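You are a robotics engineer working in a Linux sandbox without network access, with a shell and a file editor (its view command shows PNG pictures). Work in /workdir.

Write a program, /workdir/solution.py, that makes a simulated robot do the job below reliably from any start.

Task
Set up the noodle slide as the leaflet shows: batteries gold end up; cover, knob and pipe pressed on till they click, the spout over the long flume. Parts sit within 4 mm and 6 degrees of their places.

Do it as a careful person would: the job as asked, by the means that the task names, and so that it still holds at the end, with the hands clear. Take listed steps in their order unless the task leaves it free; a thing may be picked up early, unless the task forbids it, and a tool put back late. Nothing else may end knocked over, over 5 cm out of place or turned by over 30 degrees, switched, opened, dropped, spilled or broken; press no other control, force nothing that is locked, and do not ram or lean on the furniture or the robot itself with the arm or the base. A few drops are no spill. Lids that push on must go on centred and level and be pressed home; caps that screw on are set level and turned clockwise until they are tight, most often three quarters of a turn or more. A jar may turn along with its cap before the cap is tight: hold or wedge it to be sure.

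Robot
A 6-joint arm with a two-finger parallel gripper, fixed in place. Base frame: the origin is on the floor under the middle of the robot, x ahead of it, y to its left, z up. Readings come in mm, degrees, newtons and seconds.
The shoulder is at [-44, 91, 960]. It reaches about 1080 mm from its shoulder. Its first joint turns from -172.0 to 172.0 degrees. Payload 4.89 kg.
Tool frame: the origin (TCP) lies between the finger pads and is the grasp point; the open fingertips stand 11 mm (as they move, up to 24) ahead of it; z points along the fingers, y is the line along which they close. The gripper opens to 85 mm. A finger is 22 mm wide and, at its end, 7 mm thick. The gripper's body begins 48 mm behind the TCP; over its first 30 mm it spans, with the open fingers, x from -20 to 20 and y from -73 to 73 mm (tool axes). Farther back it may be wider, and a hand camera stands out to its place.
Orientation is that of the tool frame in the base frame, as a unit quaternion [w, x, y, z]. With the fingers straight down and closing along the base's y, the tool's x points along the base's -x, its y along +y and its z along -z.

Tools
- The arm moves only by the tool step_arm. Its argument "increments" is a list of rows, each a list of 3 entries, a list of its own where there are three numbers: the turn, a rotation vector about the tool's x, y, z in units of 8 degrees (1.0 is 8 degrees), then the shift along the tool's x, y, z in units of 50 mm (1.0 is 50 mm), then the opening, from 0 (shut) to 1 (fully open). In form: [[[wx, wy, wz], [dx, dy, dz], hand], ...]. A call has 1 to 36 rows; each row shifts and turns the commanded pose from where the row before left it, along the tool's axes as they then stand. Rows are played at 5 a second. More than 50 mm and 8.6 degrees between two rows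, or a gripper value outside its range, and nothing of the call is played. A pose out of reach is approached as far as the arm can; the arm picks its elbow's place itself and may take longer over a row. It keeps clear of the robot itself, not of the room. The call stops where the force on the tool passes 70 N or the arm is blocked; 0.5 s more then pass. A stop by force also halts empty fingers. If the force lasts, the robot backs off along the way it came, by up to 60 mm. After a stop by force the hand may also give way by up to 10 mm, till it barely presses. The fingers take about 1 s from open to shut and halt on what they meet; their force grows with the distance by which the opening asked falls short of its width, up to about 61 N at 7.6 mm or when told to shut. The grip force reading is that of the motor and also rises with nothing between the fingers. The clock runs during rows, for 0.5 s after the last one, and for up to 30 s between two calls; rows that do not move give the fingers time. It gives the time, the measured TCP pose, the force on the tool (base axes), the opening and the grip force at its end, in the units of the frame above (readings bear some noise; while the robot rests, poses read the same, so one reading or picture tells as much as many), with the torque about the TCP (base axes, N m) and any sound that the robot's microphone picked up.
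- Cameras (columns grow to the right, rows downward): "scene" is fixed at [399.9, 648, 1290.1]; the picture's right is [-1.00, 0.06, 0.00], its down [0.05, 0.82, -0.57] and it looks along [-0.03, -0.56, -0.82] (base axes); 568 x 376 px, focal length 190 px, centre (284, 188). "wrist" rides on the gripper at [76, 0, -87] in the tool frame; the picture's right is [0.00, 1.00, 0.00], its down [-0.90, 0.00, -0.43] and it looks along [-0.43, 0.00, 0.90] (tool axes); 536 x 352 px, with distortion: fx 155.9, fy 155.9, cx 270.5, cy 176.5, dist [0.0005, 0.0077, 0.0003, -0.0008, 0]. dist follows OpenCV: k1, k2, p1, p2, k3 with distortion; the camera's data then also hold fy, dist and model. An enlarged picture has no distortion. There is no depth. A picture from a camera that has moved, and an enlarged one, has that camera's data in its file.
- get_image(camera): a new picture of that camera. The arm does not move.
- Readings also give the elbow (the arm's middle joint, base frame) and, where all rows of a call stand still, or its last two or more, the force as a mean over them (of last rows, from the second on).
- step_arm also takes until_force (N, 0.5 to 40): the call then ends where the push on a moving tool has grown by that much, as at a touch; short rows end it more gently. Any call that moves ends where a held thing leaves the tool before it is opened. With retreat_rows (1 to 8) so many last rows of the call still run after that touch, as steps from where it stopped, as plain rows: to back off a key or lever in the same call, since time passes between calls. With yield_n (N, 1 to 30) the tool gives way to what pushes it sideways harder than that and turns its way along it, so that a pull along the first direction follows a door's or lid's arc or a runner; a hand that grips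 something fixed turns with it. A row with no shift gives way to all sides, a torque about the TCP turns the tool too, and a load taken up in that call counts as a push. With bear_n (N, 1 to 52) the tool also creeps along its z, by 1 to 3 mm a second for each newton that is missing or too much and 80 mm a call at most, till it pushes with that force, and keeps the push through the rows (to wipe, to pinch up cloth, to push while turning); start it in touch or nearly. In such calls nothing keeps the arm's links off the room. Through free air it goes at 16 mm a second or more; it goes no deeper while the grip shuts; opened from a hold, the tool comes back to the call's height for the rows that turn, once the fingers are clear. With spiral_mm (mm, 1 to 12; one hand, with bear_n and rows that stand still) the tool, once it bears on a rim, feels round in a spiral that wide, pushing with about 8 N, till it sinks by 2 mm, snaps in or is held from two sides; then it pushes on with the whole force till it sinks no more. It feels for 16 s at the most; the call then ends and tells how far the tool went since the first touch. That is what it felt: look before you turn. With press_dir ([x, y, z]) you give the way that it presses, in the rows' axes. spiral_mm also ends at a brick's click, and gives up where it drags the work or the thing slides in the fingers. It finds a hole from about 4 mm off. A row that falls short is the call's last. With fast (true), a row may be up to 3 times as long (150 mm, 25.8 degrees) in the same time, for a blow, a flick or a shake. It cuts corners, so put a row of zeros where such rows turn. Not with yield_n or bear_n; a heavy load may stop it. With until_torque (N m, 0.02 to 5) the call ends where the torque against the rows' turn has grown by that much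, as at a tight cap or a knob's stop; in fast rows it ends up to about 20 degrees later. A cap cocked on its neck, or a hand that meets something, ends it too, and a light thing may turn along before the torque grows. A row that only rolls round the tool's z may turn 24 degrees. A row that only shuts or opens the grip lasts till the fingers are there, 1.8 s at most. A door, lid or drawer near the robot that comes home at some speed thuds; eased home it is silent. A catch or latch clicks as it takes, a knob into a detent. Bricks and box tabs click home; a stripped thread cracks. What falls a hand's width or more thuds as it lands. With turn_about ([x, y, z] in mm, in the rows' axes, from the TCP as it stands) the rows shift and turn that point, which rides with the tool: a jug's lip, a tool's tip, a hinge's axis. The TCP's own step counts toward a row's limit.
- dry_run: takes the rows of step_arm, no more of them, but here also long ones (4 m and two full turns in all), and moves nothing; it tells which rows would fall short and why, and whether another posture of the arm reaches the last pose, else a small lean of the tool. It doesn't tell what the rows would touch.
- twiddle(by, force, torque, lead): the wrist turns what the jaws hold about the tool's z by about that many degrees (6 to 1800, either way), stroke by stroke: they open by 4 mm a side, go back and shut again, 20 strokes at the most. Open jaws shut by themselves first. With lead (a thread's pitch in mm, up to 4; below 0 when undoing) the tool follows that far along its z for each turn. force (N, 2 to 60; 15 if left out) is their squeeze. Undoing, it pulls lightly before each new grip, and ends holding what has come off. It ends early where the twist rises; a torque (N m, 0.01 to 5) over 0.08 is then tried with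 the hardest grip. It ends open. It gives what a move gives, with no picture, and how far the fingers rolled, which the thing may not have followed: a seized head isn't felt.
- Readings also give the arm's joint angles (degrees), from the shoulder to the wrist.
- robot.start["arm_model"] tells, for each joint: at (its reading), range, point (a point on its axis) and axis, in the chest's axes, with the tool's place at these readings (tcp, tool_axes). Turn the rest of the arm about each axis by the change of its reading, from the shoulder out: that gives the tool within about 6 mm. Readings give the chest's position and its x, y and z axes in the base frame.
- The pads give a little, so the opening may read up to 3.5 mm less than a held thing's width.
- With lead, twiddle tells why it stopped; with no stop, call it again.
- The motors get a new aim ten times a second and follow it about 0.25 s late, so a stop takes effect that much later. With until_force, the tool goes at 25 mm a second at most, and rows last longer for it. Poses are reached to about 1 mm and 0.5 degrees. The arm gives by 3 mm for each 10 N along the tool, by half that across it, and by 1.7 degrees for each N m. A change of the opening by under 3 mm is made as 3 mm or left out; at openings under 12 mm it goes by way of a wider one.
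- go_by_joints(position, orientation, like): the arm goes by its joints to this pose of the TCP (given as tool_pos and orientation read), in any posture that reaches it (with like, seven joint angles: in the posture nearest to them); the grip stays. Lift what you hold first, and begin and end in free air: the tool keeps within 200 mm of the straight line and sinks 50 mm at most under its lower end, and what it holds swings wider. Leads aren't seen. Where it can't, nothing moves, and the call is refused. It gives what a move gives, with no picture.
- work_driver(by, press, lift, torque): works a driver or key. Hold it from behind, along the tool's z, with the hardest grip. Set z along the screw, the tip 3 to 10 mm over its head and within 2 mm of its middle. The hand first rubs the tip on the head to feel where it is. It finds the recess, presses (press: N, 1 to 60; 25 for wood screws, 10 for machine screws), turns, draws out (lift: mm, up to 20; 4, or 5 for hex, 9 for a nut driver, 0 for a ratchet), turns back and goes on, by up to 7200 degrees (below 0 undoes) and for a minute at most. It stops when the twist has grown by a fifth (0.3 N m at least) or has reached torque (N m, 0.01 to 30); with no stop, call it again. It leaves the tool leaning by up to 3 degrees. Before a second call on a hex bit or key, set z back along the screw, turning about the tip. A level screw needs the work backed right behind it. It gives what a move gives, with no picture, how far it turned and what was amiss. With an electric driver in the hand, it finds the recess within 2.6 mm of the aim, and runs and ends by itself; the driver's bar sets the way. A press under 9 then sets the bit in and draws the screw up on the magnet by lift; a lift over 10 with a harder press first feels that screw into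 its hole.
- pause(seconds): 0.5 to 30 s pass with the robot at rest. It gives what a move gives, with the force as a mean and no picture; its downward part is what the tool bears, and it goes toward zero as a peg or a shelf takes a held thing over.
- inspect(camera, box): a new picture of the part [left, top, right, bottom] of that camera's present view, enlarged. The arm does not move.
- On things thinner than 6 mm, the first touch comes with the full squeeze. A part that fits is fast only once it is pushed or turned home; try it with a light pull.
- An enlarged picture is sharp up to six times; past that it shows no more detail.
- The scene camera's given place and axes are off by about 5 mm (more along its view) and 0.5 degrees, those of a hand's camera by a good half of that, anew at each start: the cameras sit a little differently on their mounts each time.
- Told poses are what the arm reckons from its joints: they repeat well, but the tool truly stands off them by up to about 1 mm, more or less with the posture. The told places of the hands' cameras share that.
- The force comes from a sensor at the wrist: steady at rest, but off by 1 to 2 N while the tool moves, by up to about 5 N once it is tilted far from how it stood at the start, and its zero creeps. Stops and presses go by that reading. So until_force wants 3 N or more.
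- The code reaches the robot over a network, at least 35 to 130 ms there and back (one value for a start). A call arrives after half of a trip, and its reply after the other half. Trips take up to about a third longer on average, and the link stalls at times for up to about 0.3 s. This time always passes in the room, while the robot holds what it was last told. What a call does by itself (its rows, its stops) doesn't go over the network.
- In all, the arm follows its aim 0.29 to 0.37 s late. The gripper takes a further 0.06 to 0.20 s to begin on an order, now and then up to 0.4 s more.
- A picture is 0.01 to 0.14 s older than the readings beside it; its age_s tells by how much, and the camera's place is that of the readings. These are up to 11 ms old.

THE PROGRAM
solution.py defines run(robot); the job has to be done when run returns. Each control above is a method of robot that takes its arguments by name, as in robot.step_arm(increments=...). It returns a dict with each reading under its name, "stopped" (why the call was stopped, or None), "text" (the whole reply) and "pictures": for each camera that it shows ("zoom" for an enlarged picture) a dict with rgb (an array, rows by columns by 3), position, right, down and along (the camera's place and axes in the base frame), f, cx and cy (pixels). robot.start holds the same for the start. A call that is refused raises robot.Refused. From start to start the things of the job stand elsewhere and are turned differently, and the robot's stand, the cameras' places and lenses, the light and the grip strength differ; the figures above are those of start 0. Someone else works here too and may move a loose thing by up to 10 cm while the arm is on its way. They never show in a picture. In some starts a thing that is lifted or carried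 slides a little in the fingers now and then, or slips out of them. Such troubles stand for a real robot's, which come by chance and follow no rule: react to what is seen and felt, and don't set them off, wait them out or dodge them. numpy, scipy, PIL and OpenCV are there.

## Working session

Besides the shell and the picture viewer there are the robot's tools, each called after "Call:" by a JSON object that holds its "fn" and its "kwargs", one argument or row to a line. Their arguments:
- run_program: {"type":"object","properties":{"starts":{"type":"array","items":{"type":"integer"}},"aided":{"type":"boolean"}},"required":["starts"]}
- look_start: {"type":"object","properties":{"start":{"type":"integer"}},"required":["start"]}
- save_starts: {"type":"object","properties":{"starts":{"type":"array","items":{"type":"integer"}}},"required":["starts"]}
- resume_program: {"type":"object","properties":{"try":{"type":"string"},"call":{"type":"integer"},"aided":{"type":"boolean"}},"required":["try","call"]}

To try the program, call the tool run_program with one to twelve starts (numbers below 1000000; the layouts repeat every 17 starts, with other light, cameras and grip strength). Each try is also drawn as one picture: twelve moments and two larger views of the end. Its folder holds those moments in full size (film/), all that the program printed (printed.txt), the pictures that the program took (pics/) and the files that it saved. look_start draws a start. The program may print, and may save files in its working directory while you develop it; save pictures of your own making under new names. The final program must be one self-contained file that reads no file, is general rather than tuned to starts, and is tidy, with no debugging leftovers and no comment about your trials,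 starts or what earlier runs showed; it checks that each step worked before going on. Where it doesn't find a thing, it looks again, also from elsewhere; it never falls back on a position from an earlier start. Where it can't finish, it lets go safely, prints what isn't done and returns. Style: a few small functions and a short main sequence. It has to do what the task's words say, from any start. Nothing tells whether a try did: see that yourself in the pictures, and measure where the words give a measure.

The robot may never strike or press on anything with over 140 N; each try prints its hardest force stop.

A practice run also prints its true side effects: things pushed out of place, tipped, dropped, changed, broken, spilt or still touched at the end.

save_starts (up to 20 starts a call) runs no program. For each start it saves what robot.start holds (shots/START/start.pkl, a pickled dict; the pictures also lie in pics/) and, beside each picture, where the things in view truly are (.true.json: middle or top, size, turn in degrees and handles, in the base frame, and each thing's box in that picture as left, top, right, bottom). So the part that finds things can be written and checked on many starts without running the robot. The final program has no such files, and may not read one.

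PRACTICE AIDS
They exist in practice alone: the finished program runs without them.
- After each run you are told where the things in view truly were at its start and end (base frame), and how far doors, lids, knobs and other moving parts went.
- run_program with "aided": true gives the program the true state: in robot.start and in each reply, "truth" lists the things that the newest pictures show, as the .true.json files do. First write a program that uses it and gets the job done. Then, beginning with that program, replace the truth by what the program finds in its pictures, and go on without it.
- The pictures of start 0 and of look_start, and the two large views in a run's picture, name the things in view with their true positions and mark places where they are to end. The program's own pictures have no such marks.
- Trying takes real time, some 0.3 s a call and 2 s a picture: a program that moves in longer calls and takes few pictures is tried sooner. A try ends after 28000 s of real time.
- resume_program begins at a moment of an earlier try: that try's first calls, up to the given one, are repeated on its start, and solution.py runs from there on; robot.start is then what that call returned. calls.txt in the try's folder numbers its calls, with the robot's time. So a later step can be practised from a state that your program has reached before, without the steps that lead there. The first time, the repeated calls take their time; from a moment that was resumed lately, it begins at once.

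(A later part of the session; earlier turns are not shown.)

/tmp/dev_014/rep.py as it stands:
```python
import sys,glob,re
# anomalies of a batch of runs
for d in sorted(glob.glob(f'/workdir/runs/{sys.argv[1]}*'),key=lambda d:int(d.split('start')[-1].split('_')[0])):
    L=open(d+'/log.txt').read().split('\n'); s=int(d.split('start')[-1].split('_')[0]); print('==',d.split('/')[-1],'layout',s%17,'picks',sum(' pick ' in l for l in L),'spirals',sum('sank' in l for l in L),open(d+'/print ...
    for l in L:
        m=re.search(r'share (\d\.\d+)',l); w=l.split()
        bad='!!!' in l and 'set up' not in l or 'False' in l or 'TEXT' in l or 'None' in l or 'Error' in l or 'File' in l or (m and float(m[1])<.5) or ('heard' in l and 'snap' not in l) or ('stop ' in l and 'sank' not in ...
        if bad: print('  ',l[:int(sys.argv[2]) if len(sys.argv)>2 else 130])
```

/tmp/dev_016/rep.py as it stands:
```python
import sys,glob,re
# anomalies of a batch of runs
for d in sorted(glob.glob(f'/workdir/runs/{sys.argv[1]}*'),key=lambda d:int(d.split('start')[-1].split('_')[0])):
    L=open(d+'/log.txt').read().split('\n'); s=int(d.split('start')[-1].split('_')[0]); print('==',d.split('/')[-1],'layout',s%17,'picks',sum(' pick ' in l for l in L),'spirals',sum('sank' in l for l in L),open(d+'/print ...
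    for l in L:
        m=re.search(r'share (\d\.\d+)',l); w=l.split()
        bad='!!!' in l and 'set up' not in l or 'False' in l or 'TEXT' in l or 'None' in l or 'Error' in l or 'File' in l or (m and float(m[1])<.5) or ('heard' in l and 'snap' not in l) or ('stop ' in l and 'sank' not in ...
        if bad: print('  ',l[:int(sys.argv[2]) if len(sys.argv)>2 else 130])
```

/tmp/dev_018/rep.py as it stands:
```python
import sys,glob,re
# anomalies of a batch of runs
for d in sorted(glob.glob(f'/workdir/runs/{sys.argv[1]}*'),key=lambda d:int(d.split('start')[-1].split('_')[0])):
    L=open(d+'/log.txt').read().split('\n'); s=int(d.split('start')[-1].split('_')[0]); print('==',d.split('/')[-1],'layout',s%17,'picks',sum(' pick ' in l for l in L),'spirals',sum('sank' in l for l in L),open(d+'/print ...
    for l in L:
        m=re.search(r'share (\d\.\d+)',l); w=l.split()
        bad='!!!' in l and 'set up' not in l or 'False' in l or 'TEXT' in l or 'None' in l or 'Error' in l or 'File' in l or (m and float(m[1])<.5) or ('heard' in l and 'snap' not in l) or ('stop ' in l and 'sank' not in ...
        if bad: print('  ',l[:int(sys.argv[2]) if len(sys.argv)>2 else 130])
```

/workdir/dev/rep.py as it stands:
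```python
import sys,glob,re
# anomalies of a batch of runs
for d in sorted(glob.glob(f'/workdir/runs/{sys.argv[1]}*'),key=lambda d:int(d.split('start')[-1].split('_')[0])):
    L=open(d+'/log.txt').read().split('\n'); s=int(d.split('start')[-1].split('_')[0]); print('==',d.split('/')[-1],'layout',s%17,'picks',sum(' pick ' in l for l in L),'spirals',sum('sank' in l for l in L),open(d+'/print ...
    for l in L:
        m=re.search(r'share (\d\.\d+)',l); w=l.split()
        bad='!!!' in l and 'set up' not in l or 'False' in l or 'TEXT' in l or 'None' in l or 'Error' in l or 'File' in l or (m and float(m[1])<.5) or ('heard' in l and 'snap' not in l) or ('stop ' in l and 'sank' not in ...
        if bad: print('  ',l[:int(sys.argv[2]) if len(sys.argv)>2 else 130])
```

Call:
{"fn": "run_program", "kwargs": {
  "starts": [68,70,71,72,74,75,77,78,79,80,81,83]
}}

```text
start 68: the program ran to its end; ended at 1210 s after 528 calls; force stops 0; side effects: none; picture: runs/021_start68/film.png
truly, at the start (base frame, mm): noodle slide base middle [685.0, 300.0, 776.0], turned -90.0 degrees; pump battery middle [523.0, 303.0, 767.0], turned 169.0 degrees; dipping cup middle [805.0, 62.0, 765.0], turned -90.0 degrees; tall pillar middle [813.0, 522.0, 800.0], turned -90.0 degrees; short pillar middle [708.0, 520.0, 771.0], turned 0.0 degrees; pump battery middle [560.0, 15.0, 767.0], turned -90.0 degrees; dipping cup middle [704.0, 38.0, 765.0], turned -173.0 degrees; tall pillar middle [751.0, 522.0, 800.0], turned -90.0 degrees; short pillar middle [529.0, 415.0, 771.0], turned -179.0 degrees; noodle basin middle [831.0, -65.0, 766.0], turned 158.0 degrees; noodle strainer middle [640.0, -68.0, 760.0], turned -90.0 degrees; short flume middle [672.0,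 618.0, 770.0], turned -180.0 degrees; long flume middle [639.0, 756.0, 766.0], turned 49.0 degrees; battery cover middle [526.0, 193.0, 755.0], turned 9.0 degrees; flow knob middle [530.0, 85.0, 751.0], turned 157.0 degrees; spout pipe middle [610.0, 516.0, 755.0], turned 92.0 degrees
truly, at the end (base frame, mm): noodle slide base middle [685.0, 300.0, 776.0], turned -90.0 degrees; dipping cup middle [614.0, 168.0, 781.0], turned -46.0 degrees; tall pillar middle [760.0, 255.0, 816.0], turned -108.0 degrees; short pillar middle [747.0, 192.0, 787.0], turned 36.0 degrees; dipping cup middle [614.0, 241.0, 781.0], turned -132.0 degrees; tall pillar middle [760.0, 361.0, 816.0], turned -95.0 degrees; short pillar middle [706.0, 255.0, 787.0], turned 156.0 degrees; noodle basin middle [640.0, 340.0, 782.0], turned -171.0 degrees; noodle strainer middle [641.0, 340.0, 802.0], turned -51.0 degrees; short flume middle [719.0, 234.0, 834.0], turned 124.0 degrees; long flume middle [760.0, 294.0, 893.0], turned -90.0 degrees; battery cover middle [711.0, 434.0, 811.0], turned 89.0 degrees; flow knob middle [685.0, 160.0, 767.0], turned 167.0 degrees; spout pipe middle [763.0, 428.0, 873.0], turned -90.0 degrees; pastry board middle [685.0, 300.0, 736.0], turned -90.0 degrees
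 132 battery: the battery has moved
 143 battery: the battery isn't where it was
1210 The noodle slide is set up.
cpu 280, 178 pictures

start 70: the program ran to its end; ended at 1215 s after 526 calls; force stops 0; side effects: none; picture: runs/021_start70/film.png
truly, at the start (base frame, mm): noodle slide base middle [635.0, 200.0, 776.0], turned -90.0 degrees; pump battery middle [499.0, -56.0, 767.0], turned 152.0 degrees; dipping cup middle [841.0, -91.0, 753.0], turned 113.0 degrees; tall pillar middle [763.0, 422.0, 800.0], turned -90.0 degrees; short pillar middle [639.0, 422.0, 771.0], turned -90.0 degrees; pump battery middle [474.0, 80.0, 767.0], turned 99.0 degrees; dipping cup middle [656.0, -34.0, 765.0], turned 56.0 degrees; tall pillar middle [701.0, 422.0, 800.0], turned -90.0 degrees; short pillar middle [602.0, 421.0, 771.0], turned 94.0 degrees; noodle basin middle [727.0, -165.0, 766.0], turned -90.0 degrees; noodle strainer middle [506.0, -172.0, 760.0], turned -40.0 degrees; short flume middle [622.0, 518.0, 770.0], turned 180.0 degrees; long flume middle [633.0, 595.0, 772.0], turned 180.0 degrees; battery cover middle [583.0, -40.0, 755.0], turned -90.0 degrees; flow knob middle [496.0, 128.0, 751.0], turned -173.0 degrees; spout pipe middle [491.0, 339.0, 750.0], turned -53.0 degrees
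truly, at the end (base frame, mm): noodle slide base middle [635.0, 200.0, 776.0], turned -90.0 degrees; dipping cup middle [564.0, 68.0, 781.0], turned 103.0 degrees; tall pillar middle [710.0, 155.0, 816.0], turned -103.0 degrees; short pillar middle [697.0, 92.0, 787.0], turned -68.0 degrees; dipping cup middle [564.0, 140.0, 781.0], turned 115.0 degrees; tall pillar middle [710.0, 260.0, 816.0], turned -107.0 degrees; short pillar middle [656.0, 154.0, 787.0], turned 82.0 degrees; noodle basin middle [590.0, 240.0, 782.0], turned -49.0 degrees; noodle strainer middle [591.0, 239.0, 802.0], turned 3.0 degrees; short flume middle [669.0, 133.0, 834.0], turned 124.0 degrees; long flume middle [710.0, 195.0, 893.0], turned -90.0 degrees; battery cover middle [661.0, 334.0, 811.0], turned -90.0 degrees; flow knob middle [635.0, 60.0, 767.0], turned 177.0 degrees; spout pipe middle [713.0, 327.0, 873.0], turned -90.0 degrees; pastry board middle [635.0, 200.0, 736.0], turned -90.0 degrees
 140 battery: the fingers missed the battery
 151 battery: the battery isn't where it was
1215 The noodle slide is set up.
cpu 278, 178 pictures

start 71: the program ran to its end; ended at 1157 s after 515 calls; force stops 0; side effects: none; picture: runs/021_start71/film.png
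truly, at the start (base frame, mm): noodle slide base middle [531.0, 197.0, 776.0], turned -90.0 degrees; pump battery middle [407.0, -29.0, 767.0], turned -90.0 degrees; dipping cup middle [634.0, -24.0, 765.0], turned -97.0 degrees; tall pillar middle [658.0, 420.0, 800.0], turned -90.0 degrees; short pillar middle [465.0, 402.0, 771.0], turned 156.0 degrees; pump battery middle [383.0, 32.0, 767.0], turned 62.0 degrees; dipping cup middle [562.0, -41.0, 765.0], turned -90.0 degrees; tall pillar middle [596.0, 419.0, 800.0], turned -90.0 degrees; short pillar middle [392.0, 115.0, 771.0], turned 34.0 degrees; noodle basin middle [686.0, -159.0, 766.0], turned -163.0 degrees; noodle strainer middle [488.0, -171.0, 760.0], turned -90.0 degrees; short flume middle [517.0, 515.0, 770.0], turned -180.0 degrees; long flume middle [476.0, 633.0, 769.0], turned -23.0 degrees; battery cover middle [480.0, -43.0, 755.0], turned -90.0 degrees; flow knob middle [377.0, -134.0, 751.0], turned -152.0 degrees; spout pipe middle [362.0, 195.0, 751.0], turned 155.0 degrees
truly, at the end (base frame, mm): noodle slide base middle [531.0, 197.0, 776.0], turned -90.0 degrees; dipping cup middle [461.0, 65.0, 781.0], turned -125.0 degrees; tall pillar middle [607.0, 152.0, 816.0], turned -115.0 degrees; short pillar middle [594.0, 89.0, 787.0], turned 125.0 degrees; dipping cup middle [460.0, 136.0, 781.0], turned -40.0 degrees; tall pillar middle [606.0, 258.0, 816.0], turned -109.0 degrees; short pillar middle [552.0, 151.0, 787.0], turned 38.0 degrees; noodle basin middle [487.0, 237.0, 782.0], turned -126.0 degrees; noodle strainer middle [487.0, 236.0, 802.0], turned -42.0 degrees; short flume middle [566.0, 130.0, 834.0], turned 124.0 degrees; long flume middle [606.0, 191.0, 893.0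], turned -90.0 degrees; battery cover middle [557.0, 331.0, 811.0], turned -90.0 degrees; flow knob middle [532.0, 57.0, 767.0], turned -101.0 degrees; spout pipe middle [609.0, 325.0, 873.0], turned -90.0 degrees; pastry board middle [531.0, 197.0, 736.0], turned -90.0 degrees
1157 The noodle slide is set up.
cpu 270, 171 pictures

start 72: the program ran to its end; ended at 1149 s after 513 calls; force stops 0; side effects: none; picture: runs/021_start72/film.png
truly, at the start (base frame, mm): noodle slide base middle [585.0, 300.0, 776.0], turned -90.0 degrees; pump battery middle [441.0, 124.0, 767.0], turned 160.0 degrees; dipping cup middle [699.0, 44.0, 765.0], turned 75.0 degrees; tall pillar middle [713.0, 522.0, 800.0], turned -90.0 degrees; short pillar middle [551.0, 522.0, 771.0], turned -61.0 degrees; pump battery middle [484.0, 90.0, 767.0], turned -88.0 degrees; dipping cup middle [604.0, 55.0, 765.0], turned -29.0 degrees; tall pillar middle [651.0, 522.0, 800.0], turned -90.0 degrees; short pillar middle [428.0, 516.0, 771.0], turned 87.0 degrees; noodle basin middle [677.0, -65.0, 766.0], turned -90.0 degrees; noodle strainer middle [540.0, -68.0, 760.0], turned -90.0 degrees; short flume middle [655.0, 597.0, 770.0], turned 12.0 degrees; long flume middle [542.0, 726.0, 772.0], turned 166.0 degrees; battery cover middle [533.0, 60.0, 755.0], turned -90.0 degrees; flow knob middle [470.0, 46.0, 751.0], turned -165.0 degrees; spout pipe middle [418.0, 337.0, 751.0], turned -2.0 degrees
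truly, at the end (base frame, mm): noodle slide base middle [585.0, 300.0, 776.0], turned -90.0 degrees; dipping cup middle [514.0, 168.0, 781.0], turned 128.0 degrees; tall pillar middle [660.0, 256.0, 816.0], turned -113.0 degrees; short pillar middle [647.0, 192.0, 787.0], turned -89.0 degrees; dipping cup middle [513.0, 240.0, 781.0], turned 16.0 degrees; tall pillar middle [660.0, 360.0, 816.0], turned -98.0 degrees; short pillar middle [606.0, 254.0, 787.0], turned 59.0 degrees; noodle basin middle [541.0, 340.0, 782.0], turned -50.0 degrees; noodle strainer middle [540.0, 340.0, 802.0], turned -51.0 degrees; short flume middle [619.0, 234.0, 834.0], turned 124.0 degrees; long flume middle [660.0, 295.0, 893.0], turned -90.0 degrees; battery cover middle [611.0, 434.0, 811.0], turned -90.0 degrees; flow knob middle [585.0, 160.0, 767.0], turned -152.0 degrees; spout pipe middle [663.0, 428.0, 873.0], turned -91.0 degrees; pastry board middle [585.0, 300.0, 736.0], turned -90.0 degrees
1149 The noodle slide is set up.
cpu 263, 171 pictures

start 74: the program ran to its end; ended at 1366 s after 581 calls; force stops 0; side effects: none; picture: runs/021_start74/film.png
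truly, at the start (base frame, mm): noodle slide base middle [585.0, 100.0, 776.0], turned -90.0 degrees; pump battery middle [437.0, 139.0, 767.0], turned -48.0 degrees; dipping cup middle [792.0, -193.0, 753.0], turned 80.0 degrees; tall pillar middle [713.0, 322.0, 800.0], turned -90.0 degrees; short pillar middle [598.0, 339.0, 771.0], turned -132.0 degrees; pump battery middle [426.0, -165.0, 767.0], turned 84.0 degrees; dipping cup middle [615.0, -138.0, 765.0], turned -90.0 degrees; tall pillar middle [651.0, 322.0, 800.0], turned -90.0 degrees; short pillar middle [446.0, 275.0, 771.0], turned 112.0 degrees; noodle basin middle [677.0, -265.0, 766.0], turned -90.0 degrees; noodle strainer middle [540.0, -268.0, 760.0], turned -90.0 degrees; short flume middle [572.0, 418.0, 770.0], turned -180.0 degrees; long flume middle [543.0, 501.0, 772.0], turned 4.0 degrees; battery cover middle [536.0, -169.0, 755.0], turned 9.0 degrees; flow knob middle [435.0, -257.0, 751.0], turned 93.0 degrees; spout pipe middle [444.0, 394.0, 755.0], turned -25.0 degrees
truly, at the end (base frame, mm): noodle slide base middle [585.0, 100.0, 776.0], turned -90.0 degrees; dipping cup middle [513.0, -32.0, 781.0], turned 67.0 degrees; tall pillar middle [660.0, 55.0, 816.0], turned -117.0 degrees; short pillar middle [647.0, -8.0, 787.0], turned -148.0 degrees; dipping cup middle [514.0, 41.0, 781.0], turned -23.0 degrees; tall pillar middle [660.0, 160.0, 816.0], turned -107.0 degrees; short pillar middle [606.0, 54.0, 787.0], turned 82.0 degrees; noodle basin middle [540.0, 140.0, 782.0], turned -50.0 degrees; noodle strainer middle [541.0, 140.0, 802.0], turned -52.0 degrees; short flume middle [619.0, 33.0, 834.0], turned 124.0 degrees; long flume middle [661.0, 94.0, 893.0],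 turned -90.0 degrees; battery cover middle [611.0, 234.0, 811.0], turned 89.0 degrees; flow knob middle [585.0, -40.0, 767.0], turned 117.0 degrees; spout pipe middle [663.0, 228.0, 873.0], turned -90.0 degrees; pastry board middle [585.0, 100.0, 736.0], turned -90.0 degrees
 143 battery: the arm stopped in row 7: the held thing left the tool; the commanded pose is now the measured one
 308 cover: the cover has moved
 319 cover: the cover isn't where it was
 536 basin: the arm stopped in row 7: the held thing left the tool; the commanded pose is now the measured one
 989 long flume: the arm stopped in row 5: the held thing left the tool; the commanded pose is now the measured one
1366 The noodle slide is set up.
cpu 329, 199 pictures

start 75: the program ran to its end; ended at 1430 s after 603 calls; force stops 0; side effects: none; picture: runs/021_start75/film.png
truly, at the start (base frame, mm): noodle slide base middle [531.0, 317.0, 776.0], turned -90.0 degrees; pump battery middle [396.0, 117.0, 767.0], turned -1.0 degrees; dipping cup middle [653.0, 80.0, 765.0], turned -90.0 degrees; tall pillar middle [658.0, 540.0, 800.0], turned -90.0 degrees; short pillar middle [547.0, 520.0, 771.0], turned 139.0 degrees; pump battery middle [382.0, 4.0, 767.0], turned -52.0 degrees; dipping cup middle [563.0, 80.0, 765.0], turned -90.0 degrees; tall pillar middle [596.0, 540.0, 800.0], turned -90.0 degrees; short pillar middle [443.0, 536.0, 771.0], turned 53.0 degrees; noodle basin middle [683.0, -46.0, 766.0], turned -117.0 degrees; noodle strainer middle [489.0, -51.0, 760.0], turned -90.0 degrees; short flume middle [596.0, 609.0, 770.0], turned -172.0 degrees; long flume middle [527.0, 716.0, 772.0], turned 3.0 degrees; battery cover middle [463.0, 76.0, 755.0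], turned -74.0 degrees; flow knob middle [374.0, 173.0, 751.0], turned 52.0 degrees; spout pipe middle [366.0, 502.0, 752.0], turned 112.0 degrees
truly, at the end (base frame, mm): noodle slide base middle [532.0, 318.0, 776.0], turned -90.0 degrees; dipping cup middle [460.0, 257.0, 781.0], turned -47.0 degrees; tall pillar middle [607.0, 273.0, 816.0], turned -117.0 degrees; short pillar middle [594.0, 210.0, 787.0], turned 81.0 degrees; dipping cup middle [460.0, 185.0, 781.0], turned 96.0 degrees; tall pillar middle [606.0, 378.0, 816.0], turned -105.0 degrees; short pillar middle [552.0, 271.0, 787.0], turned 1.0 degrees; noodle basin middle [486.0, 357.0, 782.0], turned -71.0 degrees; noodle strainer middle [485.0, 357.0, 802.0], turned -30.0 degrees; short flume middle [566.0, 251.0, 834.0], turned 125.0 degrees; long flume middle [606.0, 313.0, 893.0], turned -90.0 degrees; battery cover middle [557.0, 452.0, 811.0], turned 90.0 degrees; flow knob middle [533.0, 178.0, 767.0], turned 42.0 degrees; spout pipe middle [608.0, 445.0, 873.0], turned -90.0 degrees; pastry board middle [531.0, 317.0, 736.0], turned -90.0 degrees
 211 battery: the arm stopped in row 14: the held thing left the tool; the commanded pose is now the measured one
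1189 cup: the arm stopped in row 9: the held thing left the tool; the commanded pose is now the measured one
1232 cup: the cup has moved
1246 cup: the cup isn't where it was
1430 The noodle slide is set up.
cpu 343, 207 pictures

start 77: the program ran to its end; ended at 1249 s after 536 calls; force stops 0; side effects: none; picture: runs/021_start77/film.png
truly, at the start (base frame, mm): noodle slide base middle [635.0, 250.0, 776.0], turned -90.0 degrees; pump battery middle [494.0, 95.0, 767.0], turned -16.0 degrees; dipping cup middle [755.0, 12.0, 765.0], turned -90.0 degrees; tall pillar middle [763.0, 472.0, 800.0], turned -90.0 degrees; short pillar middle [474.0, 223.0, 771.0], turned 169.0 degrees; pump battery middle [480.0, -32.0, 767.0], turned 180.0 degrees; dipping cup middle [665.0, 12.0, 765.0], turned -90.0 degrees; tall pillar middle [701.0, 472.0, 800.0], turned -90.0 degrees; short pillar middle [483.0, 418.0, 771.0], turned -148.0 degrees; noodle basin middle [727.0, -115.0, 766.0], turned -90.0 degrees; noodle strainer middle [590.0, -118.0, 760.0], turned -90.0 degrees; short flume middle [622.0, 568.0, 770.0], turned -180.0 degrees; long flume middle [633.0, 645.0, 772.0], turned -180.0 degrees; battery cover middle [583.0, 10.0, 755.0], turned -90.0 degrees; flow knob middle [472.0, -119.0, 751.0], turned -102.0 degrees; spout pipe middle [477.0, 483.0, 736.0], turned -26.0 degrees
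truly, at the end (base frame, mm): noodle slide base middle [635.0, 250.0, 776.0], turned -90.0 degrees; dipping cup middle [564.0, 118.0, 781.0], turned -120.0 degrees; tall pillar middle [710.0, 206.0, 816.0], turned -102.0 degrees; short pillar middle [656.0, 204.0, 787.0], turned 170.0 degrees; dipping cup middle [563.0, 190.0, 781.0], turned -49.0 degrees; tall pillar middle [710.0, 311.0, 816.0], turned -109.0 degrees; short pillar middle [697.0, 142.0, 787.0], turned -176.0 degrees; noodle basin middle [591.0, 290.0, 782.0], turned -50.0 degrees; noodle strainer middle [591.0, 290.0, 802.0], turned -41.0 degrees; short flume middle [669.0, 183.0, 834.0], turned 124.0 degrees; long flume middle [710.0, 245.0, 893.0], turned -90.0 degrees; battery cover middle [661.0, 384.0, 811.0], turned -90.0 degrees; flow knob middle [635.0, 110.0, 767.0], turned -69.0 degrees; spout pipe middle [714.0, 378.0, 873.0], turned -88.0 degrees; pastry board middle [635.0, 250.0, 736.0], turned -90.0 degrees
 206 battery: the arm stopped in row 15: the held thing left the tool; the commanded pose is now the measured one
1248 The noodle slide is set up.
cpu 281, 178 pictures

start 78: the program ran to its end; ended at 1177 s after 515 calls; force stops 0; side effects: none; picture: runs/021_start78/film.png
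truly, at the start (base frame, mm): noodle slide base middle [535.0, 200.0, 776.0], turned -90.0 degrees; pump battery middle [433.0, -17.0, 767.0], turned -8.0 degrees; dipping cup middle [655.0, -38.0, 765.0], turned -90.0 degrees; tall pillar middle [663.0, 422.0, 800.0], turned -90.0 degrees; short pillar middle [383.0, 422.0, 771.0], turned 95.0 degrees; pump battery middle [387.0, 29.0, 767.0], turned 104.0 degrees; dipping cup middle [565.0, -38.0, 765.0], turned -90.0 degrees; tall pillar middle [601.0, 422.0, 800.0], turned -90.0 degrees; short pillar middle [420.0, 412.0, 771.0], turned 91.0 degrees; noodle basin middle [656.0, -161.0, 766.0], turned -83.0 degrees; noodle strainer middle [490.0, -168.0, 760.0], turned -90.0 degrees; short flume middle [584.0, 483.0, 770.0], turned 5.0 degrees; long flume middle [569.0, 662.0, 766.0], turned 41.0 degrees; battery cover middle [483.0, -40.0, 755.0], turned -90.0 degrees; flow knob middle [403.0, -150.0, 751.0], turned -90.0 degrees; spout pipe middle [351.0, 296.0, 760.0], turned -2.0 degrees
truly, at the end (base frame, mm): noodle slide base middle [536.0, 200.0, 776.0], turned -90.0 degrees; dipping cup middle [464.0, 68.0, 781.0], turned -125.0 degrees; tall pillar middle [611.0, 155.0, 816.0], turned -118.0 degrees; short pillar middle [556.0, 154.0, 787.0], turned 79.0 degrees; dipping cup middle [463.0, 140.0, 781.0], turned -33.0 degrees; tall pillar middle [611.0, 260.0, 816.0], turned -102.0 degrees; short pillar middle [597.0, 91.0, 787.0], turned 56.0 degrees; noodle basin middle [491.0, 239.0, 782.0], turned -37.0 degrees; noodle strainer middle [492.0, 240.0, 802.0], turned -38.0 degrees; short flume middle [570.0, 133.0, 834.0], turned 124.0 degrees; long flume middle [611.0, 194.0, 893.0], turned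 -90.0 degrees; battery cover middle [562.0, 334.0, 811.0], turned -90.0 degrees; flow knob middle [535.0, 60.0, 767.0], turned -62.0 degrees; spout pipe middle [614.0, 327.0, 873.0], turned -89.0 degrees; pastry board middle [535.0, 200.0, 736.0], turned -90.0 degrees
1177 The noodle slide is set up.
cpu 261, 171 pictures

start 79: the program ran to its end; ended at 1434 s after 616 calls; force stops 0; side effects: none; picture: runs/021_start79/film.png
truly, at the start (base frame, mm): noodle slide base middle [585.0, 200.0, 776.0], turned -90.0 degrees; pump battery middle [435.0, -90.0, 767.0], turned -112.0 degrees; dipping cup middle [697.0, -22.0, 765.0], turned -12.0 degrees; tall pillar middle [713.0, 422.0, 800.0], turned -90.0 degrees; short pillar middle [702.0, 551.0, 771.0], turned -88.0 degrees; pump battery middle [428.0, 150.0, 767.0], turned -87.0 degrees; dipping cup middle [545.0, -52.0, 765.0], turned 53.0 degrees; tall pillar middle [651.0, 422.0, 800.0], turned -90.0 degrees; short pillar middle [527.0, 422.0, 771.0], turned -90.0 degrees; noodle basin middle [694.0, -157.0, 766.0], turned -96.0 degrees; noodle strainer middle [540.0, -168.0, 760.0], turned -90.0 degrees; short flume middle [543.0, 527.0, 770.0], turned -174.0 degrees; long flume middle [585.0, 632.0, 772.0], turned -164.0 degrees; battery cover middle [454.0, -27.0, 755.0], turned -159.0 degrees; flow knob middle [424.0, -144.0, 751.0], turned -145.0 degrees; spout pipe middle [460.0, 440.0, 817.0], turned 90.0 degrees
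truly, at the end (base frame, mm): noodle slide base middle [585.0, 200.0, 776.0], turned -90.0 degrees; dipping cup middle [513.0, 68.0, 781.0], turned -48.0 degrees; tall pillar middle [660.0, 155.0, 816.0], turned -108.0 degrees; short pillar middle [648.0, 92.0, 787.0], turned -123.0 degrees; dipping cup middle [514.0, 141.0, 781.0], turned 112.0 degrees; tall pillar middle [660.0, 260.0, 816.0], turned -108.0 degrees; short pillar middle [606.0, 154.0, 787.0], turned -122.0 degrees; noodle basin middle [540.0, 239.0, 782.0], turned -58.0 degrees; noodle strainer middle [541.0, 239.0, 802.0], turned -42.0 degrees; short flume middle [620.0, 133.0, 834.0], turned 124.0 degrees; long flume middle [659.0, 195.0, 893.0], turned -90.0 degrees; battery cover middle [611.0, 334.0, 811.0], turned 90.0 degrees; flow knob middle [585.0, 60.0, 767.0], turned -111.0 degrees; spout pipe middle [663.0, 328.0, 873.0], turned -90.0 degrees; pastry board middle [585.0, 200.0, 736.0], turned -90.0 degrees; noodle slide leaflet middle [865.0, 200.0, 863.0], turned -90.0 degrees
1434 The noodle slide is set up.
cpu 278, 208 pictures

start 80: the program ran to its end; ended at 1241 s after 526 calls; force stops 0; side effects: none; picture: runs/021_start80/film.png
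truly, at the start (base frame, mm): noodle slide base middle [530.0, 151.0, 776.0], turned -90.0 degrees; pump battery middle [405.0, -74.0, 767.0], turned -90.0 degrees; dipping cup middle [650.0, -87.0, 765.0], turned -90.0 degrees; tall pillar middle [657.0, 373.0, 800.0], turned -90.0 degrees; short pillar middle [381.0, 284.0, 771.0], turned -123.0 degrees; pump battery middle [406.0, -134.0, 767.0], turned -90.0 degrees; dipping cup middle [554.0, -77.0, 765.0], turned 120.0 degrees; tall pillar middle [595.0, 373.0, 800.0], turned -90.0 degrees; short pillar middle [515.0, 386.0, 771.0], turned -79.0 degrees; noodle basin middle [623.0, -214.0, 766.0], turned -90.0 degrees; noodle strainer middle [486.0, -217.0, 760.0], turned -90.0 degrees; short flume middle [614.0, 451.0, 770.0], turned -169.0 degrees; long flume middle [527.0, 546.0, 772.0], turned -180.0 degrees; battery cover middle [478.0, -89.0, 755.0], turned -90.0 degrees; flow knob middle [379.0, -177.0, 751.0], turned -5.0 degrees; spout pipe middle [446.0, 338.0, 755.0], turned -95.0 degrees
truly, at the end (base frame, mm): noodle slide base middle [530.0, 151.0, 776.0], turned -90.0 degrees; dipping cup middle [458.0, 20.0, 781.0], turned -111.0 degrees; tall pillar middle [605.0, 106.0, 816.0], turned -120.0 degrees; short pillar middle [551.0, 105.0, 787.0], turned -145.0 degrees; dipping cup middle [459.0, 91.0, 781.0], turned 174.0 degrees; tall pillar middle [605.0, 211.0, 816.0], turned -104.0 degrees; short pillar middle [593.0, 43.0, 787.0], turned 157.0 degrees; noodle basin middle [486.0, 191.0, 782.0], turned -51.0 degrees; noodle strainer middle [486.0, 191.0, 802.0], turned -41.0 degrees; short flume middle [565.0, 84.0, 834.0], turned 124.0 degrees; long flume middle [605.0, 146.0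, 893.0], turned -90.0 degrees; battery cover middle [556.0, 285.0, 811.0], turned -91.0 degrees; flow knob middle [531.0, 11.0, 767.0], turned 30.0 degrees; spout pipe middle [608.0, 278.0, 873.0], turned -90.0 degrees; pastry board middle [530.0, 151.0, 736.0], turned -90.0 degrees
 384 knob: the cup isn't where it was
1241 The noodle slide is set up.
cpu 277, 177 pictures

start 81: the program ran to its end; ended at 1167 s after 507 calls; force stops 0; side effects: none; picture: runs/021_start81/film.png
truly, at the start (base frame, mm): noodle slide base middle [691.0, 165.0, 776.0], turned -85.0 degrees; pump battery middle [530.0, 31.0, 767.0], turned 169.0 degrees; dipping cup middle [807.0, -91.0, 765.0], turned -90.0 degrees; tall pillar middle [811.0, 369.0, 800.0], turned -90.0 degrees; short pillar middle [557.0, 373.0, 771.0], turned -41.0 degrees; pump battery middle [551.0, -120.0, 767.0], turned -150.0 degrees; dipping cup middle [717.0, -91.0, 765.0], turned -90.0 degrees; tall pillar middle [749.0, 369.0, 800.0], turned -90.0 degrees; short pillar middle [642.0, 372.0, 771.0], turned 28.0 degrees; noodle basin middle [780.0, -218.0, 766.0], turned -90.0 degrees; noodle strainer middle [643.0, -222.0, 760.0], turned -90.0 degrees; short flume middle [778.0, 433.0, 770.0], turned -178.0 degrees; long flume middle [667.0, 604.0, 766.0], turned 52.0 degrees; battery cover middle [635.0, -94.0, 755.0], turned -90.0 degrees; flow knob middle [550.0, -186.0, 751.0], turned 173.0 degrees; spout pipe middle [541.0, 442.0, 752.0], turned 75.0 degrees
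truly, at the end (base frame, mm): noodle slide base middle [691.0, 165.0, 776.0], turned -85.0 degrees; dipping cup middle [630.0, 28.0, 781.0], turned -110.0 degrees; tall pillar middle [769.0, 127.0, 816.0], turned -109.0 degrees; short pillar middle [715.0, 121.0, 787.0], turned -73.0 degrees; dipping cup middle [624.0, 99.0, 781.0], turned -31.0 degrees; tall pillar middle [761.0, 232.0, 816.0], turned -109.0 degrees; short pillar middle [762.0, 63.0, 787.0], turned 10.0 degrees; noodle basin middle [643.0, 201.0, 782.0], turned -55.0 degrees; noodle strainer middle [643.0, 201.0, 802.0], turned -53.0 degrees; short flume middle [730.0, 102.0, 834.0], turned 128.0 degrees; long flume middle [766.0, 166.0, 893.0], turned -85.0 degrees; battery cover middle [706.0, 301.0, 811.0], turned -85.0 degrees; flow knob middle [702.0, 26.0, 767.0], turned -160.0 degrees; spout pipe middle [758.0, 299.0, 873.0], turned -85.0 degrees; pastry board middle [685.0, 146.0, 736.0], turned -90.0 degrees
1167 The noodle slide is set up.
cpu 264, 171 pictures

start 83: the program ran to its end; ended at 1196 s after 513 calls; force stops 0; side effects: none; picture: runs/021_start83/film.png
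truly, at the start (base frame, mm): noodle slide base middle [585.0, 150.0, 776.0], turned -90.0 degrees; pump battery middle [443.0, -58.0, 767.0], turned -28.0 degrees; dipping cup middle [705.0, -88.0, 765.0], turned -90.0 degrees; tall pillar middle [713.0, 372.0, 800.0], turned -90.0 degrees; short pillar middle [445.0, 377.0, 771.0], turned 134.0 degrees; pump battery middle [435.0, 2.0, 767.0], turned 76.0 degrees; dipping cup middle [556.0, -92.0, 765.0], turned -45.0 degrees; tall pillar middle [651.0, 372.0, 800.0], turned -90.0 degrees; short pillar middle [527.0, 372.0, 771.0], turned -90.0 degrees; noodle basin middle [677.0, -215.0, 766.0], turned -90.0 degrees; noodle strainer middle [540.0, -218.0, 760.0], turned -90.0 degrees; short flume middle [517.0, 475.0, 770.0], turned 174.0 degrees; long flume middle [583.0, 545.0, 772.0], turned -180.0 degrees; battery cover middle [405.0, 146.0, 750.0], turned -89.0 degrees; flow knob middle [434.0, -179.0, 751.0], turned -91.0 degrees; spout pipe middle [404.0, 298.0, 750.0], turned 141.0 degrees
truly, at the end (base frame, mm): noodle slide base middle [585.0, 150.0, 776.0], turned -90.0 degrees; dipping cup middle [513.0, 18.0, 781.0], turned -113.0 degrees; tall pillar middle [660.0, 105.0, 816.0], turned -114.0 degrees; short pillar middle [606.0, 105.0, 787.0], turned 56.0 degrees; dipping cup middle [514.0, 91.0, 781.0], turned 10.0 degrees; tall pillar middle [660.0, 210.0, 816.0], turned -105.0 degrees; short pillar middle [647.0, 42.0, 787.0], turned -122.0 degrees; noodle basin middle [540.0, 190.0, 782.0], turned -54.0 degrees; noodle strainer middle [541.0, 189.0, 802.0], turned -45.0 degrees; short flume middle [619.0, 84.0, 834.0], turned 124.0 degrees; long flume middle [660.0, 145.0, 893.0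], turned -90.0 degrees; battery cover middle [611.0, 284.0, 811.0], turned -90.0 degrees; flow knob middle [585.0, 10.0, 767.0], turned -53.0 degrees; spout pipe middle [663.0, 277.0, 873.0], turned -90.0 degrees; pastry board middle [585.0, 150.0, 736.0], turned -90.0 degrees; noodle slide leaflet middle [868.0, 169.0, 863.0], turned -90.0 degrees
1196 The noodle slide is set up.
cpu 269, 171 pictures
```

```bash
cd /workdir && python3 dev/rep.py 021 150 | cut -c1-160; grep -h "review" runs/021_start*/log.txt | cut -c1-420 | head -12
```

```text
== 021_start68 layout 0 picks 16 spirals 0 cpu 280, 178 pictures
    132 c45 !!! battery: the battery has moved
    143 c51 !!! battery: the battery isnt where it was
    870 c384 locate (long flume, share 0.27, [471.7, 138.9]) [8s v130]
== 021_start70 layout 2 picks 16 spirals 2 cpu 278, 178 pictures
    140 c50 !!! battery: the fingers missed the battery
    151 c56 !!! battery: the battery isnt where it was
   1153 c500 locate (cup, share 0.27, [321.5, 0.0]) [6s v165]
== 021_start71 layout 3 picks 16 spirals 2 cpu 270, 171 pictures
    643 c295 pick (tall pillar, share 0.47, lean 0 slant 0 roll -2 w 23.6) [1s v99]
== 021_start72 layout 4 picks 16 spirals 1 cpu 263, 171 pictures
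== 021_start74 layout 6 picks 19 spirals 1 cpu 329, 199 pictures
    143 c49    stop stopped in row 7: the held thing left the tool; the commanded pose is now the measured one 
    143 c49 !!! battery: the arm stopped in row 7: the held thing left the tool; the commanded pose is now the measured one
    308 c116 !!! cover: the cover has moved
    319 c122 !!! cover: the cover isnt where it was
    536 c226    stop stopped in row 7: the held thing left the tool; the commanded pose is now the measured one 
    536 c226 !!! basin: the arm stopped in row 7: the held thing left the tool; the commanded pose is now the measured one
    989 c421    stop stopped in row 5: the held thing left the tool; the commanded pose is now the measured one 
    989 c421 !!! long flume: the arm stopped in row 5: the held thing left the tool; the commanded pose is now the measured one
== 021_start75 layout 7 picks 19 spirals 2 cpu 343, 207 pictures
    211 c73    stop stopped in row 14: the held thing left the tool; the commanded pose is now the measured one 
    211 c73 !!! battery: the arm stopped in row 14: the held thing left the tool; the commanded pose is now the measured one
    289 c108 locate (battery, share 0.37, [213.6, 0.4]) [7s v44]
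   1037 c439 measure_hold (True_, share 0.40, [0.8, -0.8, 0.5], [0.1, -0.0, -0.6]) [1s v153]
   1189 c505    stop stopped in row 9: the held thing left the tool; the commanded pose is now the measured one 
   1189 c505 !!! cup: the arm stopped in row 9: the held thing left the tool; the commanded pose is now the measured one
   1220 c520 locate (cup, share 0.02, [181.2, 82.5]) [6s v173]
   1232 c522 !!! cup: the cup has moved
   1246 c528 !!! cup: the cup isnt where it was
   1328 c559 locate (cup, share 0.02, [194.1, 82.5]) [6s v189]
== 021_start77 layout 9 picks 17 spirals 0 cpu 281, 178 pictures
    206 c74    stop stopped in row 15: the held thing left the tool; the commanded pose is now the measured one 
    206 c74 !!! battery: the arm stopped in row 15: the held thing left the tool; the commanded pose is now the measured one
    238 c89 locate (battery, share 0.41, [196.2, 0.2]) [6s v34]
== 021_start78 layout 10 picks 16 spirals 0 cpu 261, 171 pictures
== 021_start79 layout 11 picks 22 spirals 1 cpu 278, 208 pictures
== 021_start80 layout 12 picks 16 spirals 1 cpu 277, 177 pictures
    384 c162 !!! knob: the cup isnt where it was
== 021_start81 layout 13 picks 16 spirals 0 cpu 264, 171 pictures
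== 021_start83 layout 15 picks 16 spirals 2 cpu 269, 171 pictures
1210 c528 review [(basin, [0.8, 0.2], True), (strainer, [1.4, 0.1], True), (long flu, [0.7, 0.6], True), (short fl, [0.6, 0.3], True), (pipe, [1.0, 0.2], True), (tall pil, [0.8, 0.2], True), (tall pil, [0.5, 0.2], True), (short pi, [0.3, 0.1], True), (short pi, [0.3, 0.1], True), (battery, [0.6, 1.1], True), (battery, [0.8, 1.1], True), (cup, [1.2, 1.7], True), (cup, [1.1, 0.9], True), (knob, [1.0, 1.6], True), (cove
1215 c526 review [(basin, [1.0, 0.2], True), (strainer, [1.6, 0.1], True), (long flu, [0.6, 0.7], True), (short fl, [1.1, 0.3], True), (pipe, [1.0, 0.2], True), (tall pil, [0.6, 0.1], True), (tall pil, [0.4, 0.2], True), (short pi, [0.5, 0.3], True), (short pi, [0.4, 0.3], True), (battery, [0.8, 0.7], True), (battery, [1.5, 1.3], True), (cup, [1.2, 1.7], True), (cup, [1.3, 1.5], True), (knob, [0.8, 1.0], True), (cove
1157 c515 review [(basin, [0.3, 0.3], True), (strainer, [1.0, 0.2], True), (long flu, [1.2, 0.4], True), (short fl, [0.5, 0.3], True), (pipe, [0.8, 0.3], True), (tall pil, [0.8, 0.3], True), (tall pil, [0.6, 0.2], True), (short pi, [0.4, 0.1], True), (short pi, [0.7, 0.4], True), (battery, [0.9, 1.1], True), (battery, [0.8, 1.0], True), (cup, [1.2, 2.3], True), (cup, [1.2, 1.5], True), (knob, [0.9, 1.1], True), (cove
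1149 c513 review [(basin, [0.6, 0.2], True), (strainer, [1.0, 0.3], True), (long flu, [0.6, 0.7], True), (short fl, [1.5, 0.3], True), (pipe, [0.8, 1.0], True), (tall pil, [0.7, 0.2], True), (tall pil, [0.8, 0.0], True), (short pi, [1.0, 0.2], True), (short pi, [0.8, 0.2], True), (battery, [1.0, 1.3], True), (battery, [0.7, 0.8], True), (cup, [0.8, 2.2], True), (cup, [1.4, 1.8], True), (knob, [0.9, 0.4], True), (cove
1366 c581 review [(basin, [0.5, 0.6], True), (strainer, [1.5, 0.7], True), (long flu, [1.3, 1.1], True), (short fl, [2.2, 0.2], True), (pipe, [1.9, 0.2], True), (tall pil, [0.8, 0.5], True), (tall pil, [0.5, 0.1], True), (short pi, [0.7, 0.2], True), (short pi, [0.9, 0.4], True), (battery, [0.9, 1.1], True), (battery, [1.0, 0.5], True), (cup, [1.6, 2.4], True), (cup, [1.3, 2.8], True), (knob, [0.9, 1.5], True), (cove
1430 c603 review [(basin, [0.3, 0.3], True), (strainer, [1.9, 0.4], True), (long flu, [1.3, 0.3], True), (short fl, [1.0, 0.4], True), (pipe, [1.4, 0.4], True), (tall pil, [0.5, 0.5], True), (tall pil, [0.5, 0.2], True), (short pi, [0.5, 0.1], True), (short pi, [0.3, 0.1], True), (battery, [0.7, 0.8], True), (battery, [0.6, 0.9], True), (cup, [1.4, 0.9], True), (cup, [2.3, 1.7], True), (knob, [1.7, 1.1], True), (cove
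1248 c536 review [(basin, [0.5, 0.1], True), (strainer, [1.0, 0.1], True), (long flu, [0.5, 0.9], True), (short fl, [0.9, 0.2], True), (pipe, [1.1, 1.3], True), (tall pil, [0.8, 0.1], True), (tall pil, [0.5, 0.1], True), (short pi, [0.2, 0.2], True), (short pi, [0.7, 0.1], True), (battery, [0.6, 0.8], True), (battery, [1.1, 0.3], True), (cup, [0.7, 1.3], True), (cup, [1.3, 1.0], True), (knob, [0.9, 0.9], True), (cove
1177 c515 review [(basin, [0.8, 0.6], True), (strainer, [0.9, 0.9], True), (long flu, [1.4, 1.2], True), (short fl, [0.9, 0.2], True), (pipe, [1.4, 1.8], True), (tall pil, [0.6, 0.6], True), (tall pil, [0.7, 0.4], True), (short pi, [0.8, 0.1], True), (short pi, [0.5, 0.4], True), (battery, [0.9, 1.3], True), (battery, [0.5, 1.4], True), (cup, [1.0, 3.0], True), (cup, [1.2, 1.3], True), (knob, [0.9, 0.7], True), (cove
1434 c616 review [(basin, [0.8, 0.1], True), (strainer, [1.3, 0.3], True), (long flu, [1.4, 2.7], True), (short fl, [1.5, 0.4], True), (pipe, [0.9, 0.5], True), (tall pil, [0.7, 1.2], True), (tall pil, [2.0, 1.8], True), (short pi, [0.8, 1.3], True), (short pi, [0.7, 1.3], True), (battery, [0.9, 1.8], True), (battery, [0.7, 1.5], True), (cup, [1.5, 3.6], True), (cup, [1.7, 2.8], True), (knob, [1.2, 1.5], True), (cove
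1241 c526 review [(basin, [1.1, 0.3], True), (strainer, [1.2, 0.2], True), (long flu, [0.9, 0.5], True), (short fl, [1.1, 0.4], True), (pipe, [1.3, 0.3], True), (tall pil, [0.4, 0.2], True), (tall pil, [0.6, 0.1], True), (short pi, [1.1, 0.2], True), (short pi, [0.7, 0.1], True), (battery, [0.6, 0.7], True), (battery, [0.7, 0.9], True), (cup, [1.9, 1.9], True), (cup, [1.2, 1.5], True), (knob, [1.1, 0.8], True), (cove
1167 c507 review [(basin, [0.3, 0.1], True), (strainer, [1.1, 0.1], True), (long flu, [0.7, 2.0], True), (short fl, [1.1, 0.6], True), (pipe, [1.0, 0.1], True), (tall pil, [0.8, 0.1], True), (tall pil, [0.8, 0.0], True), (short pi, [0.8, 0.3], True), (short pi, [0.6, 0.2], True), (battery, [1.0, 1.1], True), (battery, [1.0, 0.9], True), (cup, [0.7, 1.5], True), (cup, [1.1, 1.7], True), (knob, [0.9, 1.3], True), (cove
1196 c513 review [(basin, [0.5, 0.2], True), (strainer, [1.2, 0.3], True), (long flu, [0.7, 1.5], True), (short fl, [0.3, 0.3], True), (pipe, [1.1, 0.3], True), (tall pil, [0.8, 0.2], True), (tall pil, [0.3, 0.2], True), (short pi, [0.3, 0.2], True), (short pi, [0.6, 0.3], True), (battery, [0.9, 1.0], True), (battery, [0.6, 1.3], True), (cup, [1.4, 1.2], True), (cup, [1.3, 1.9], True), (knob, [0.7, 1.4], True), (cove
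```

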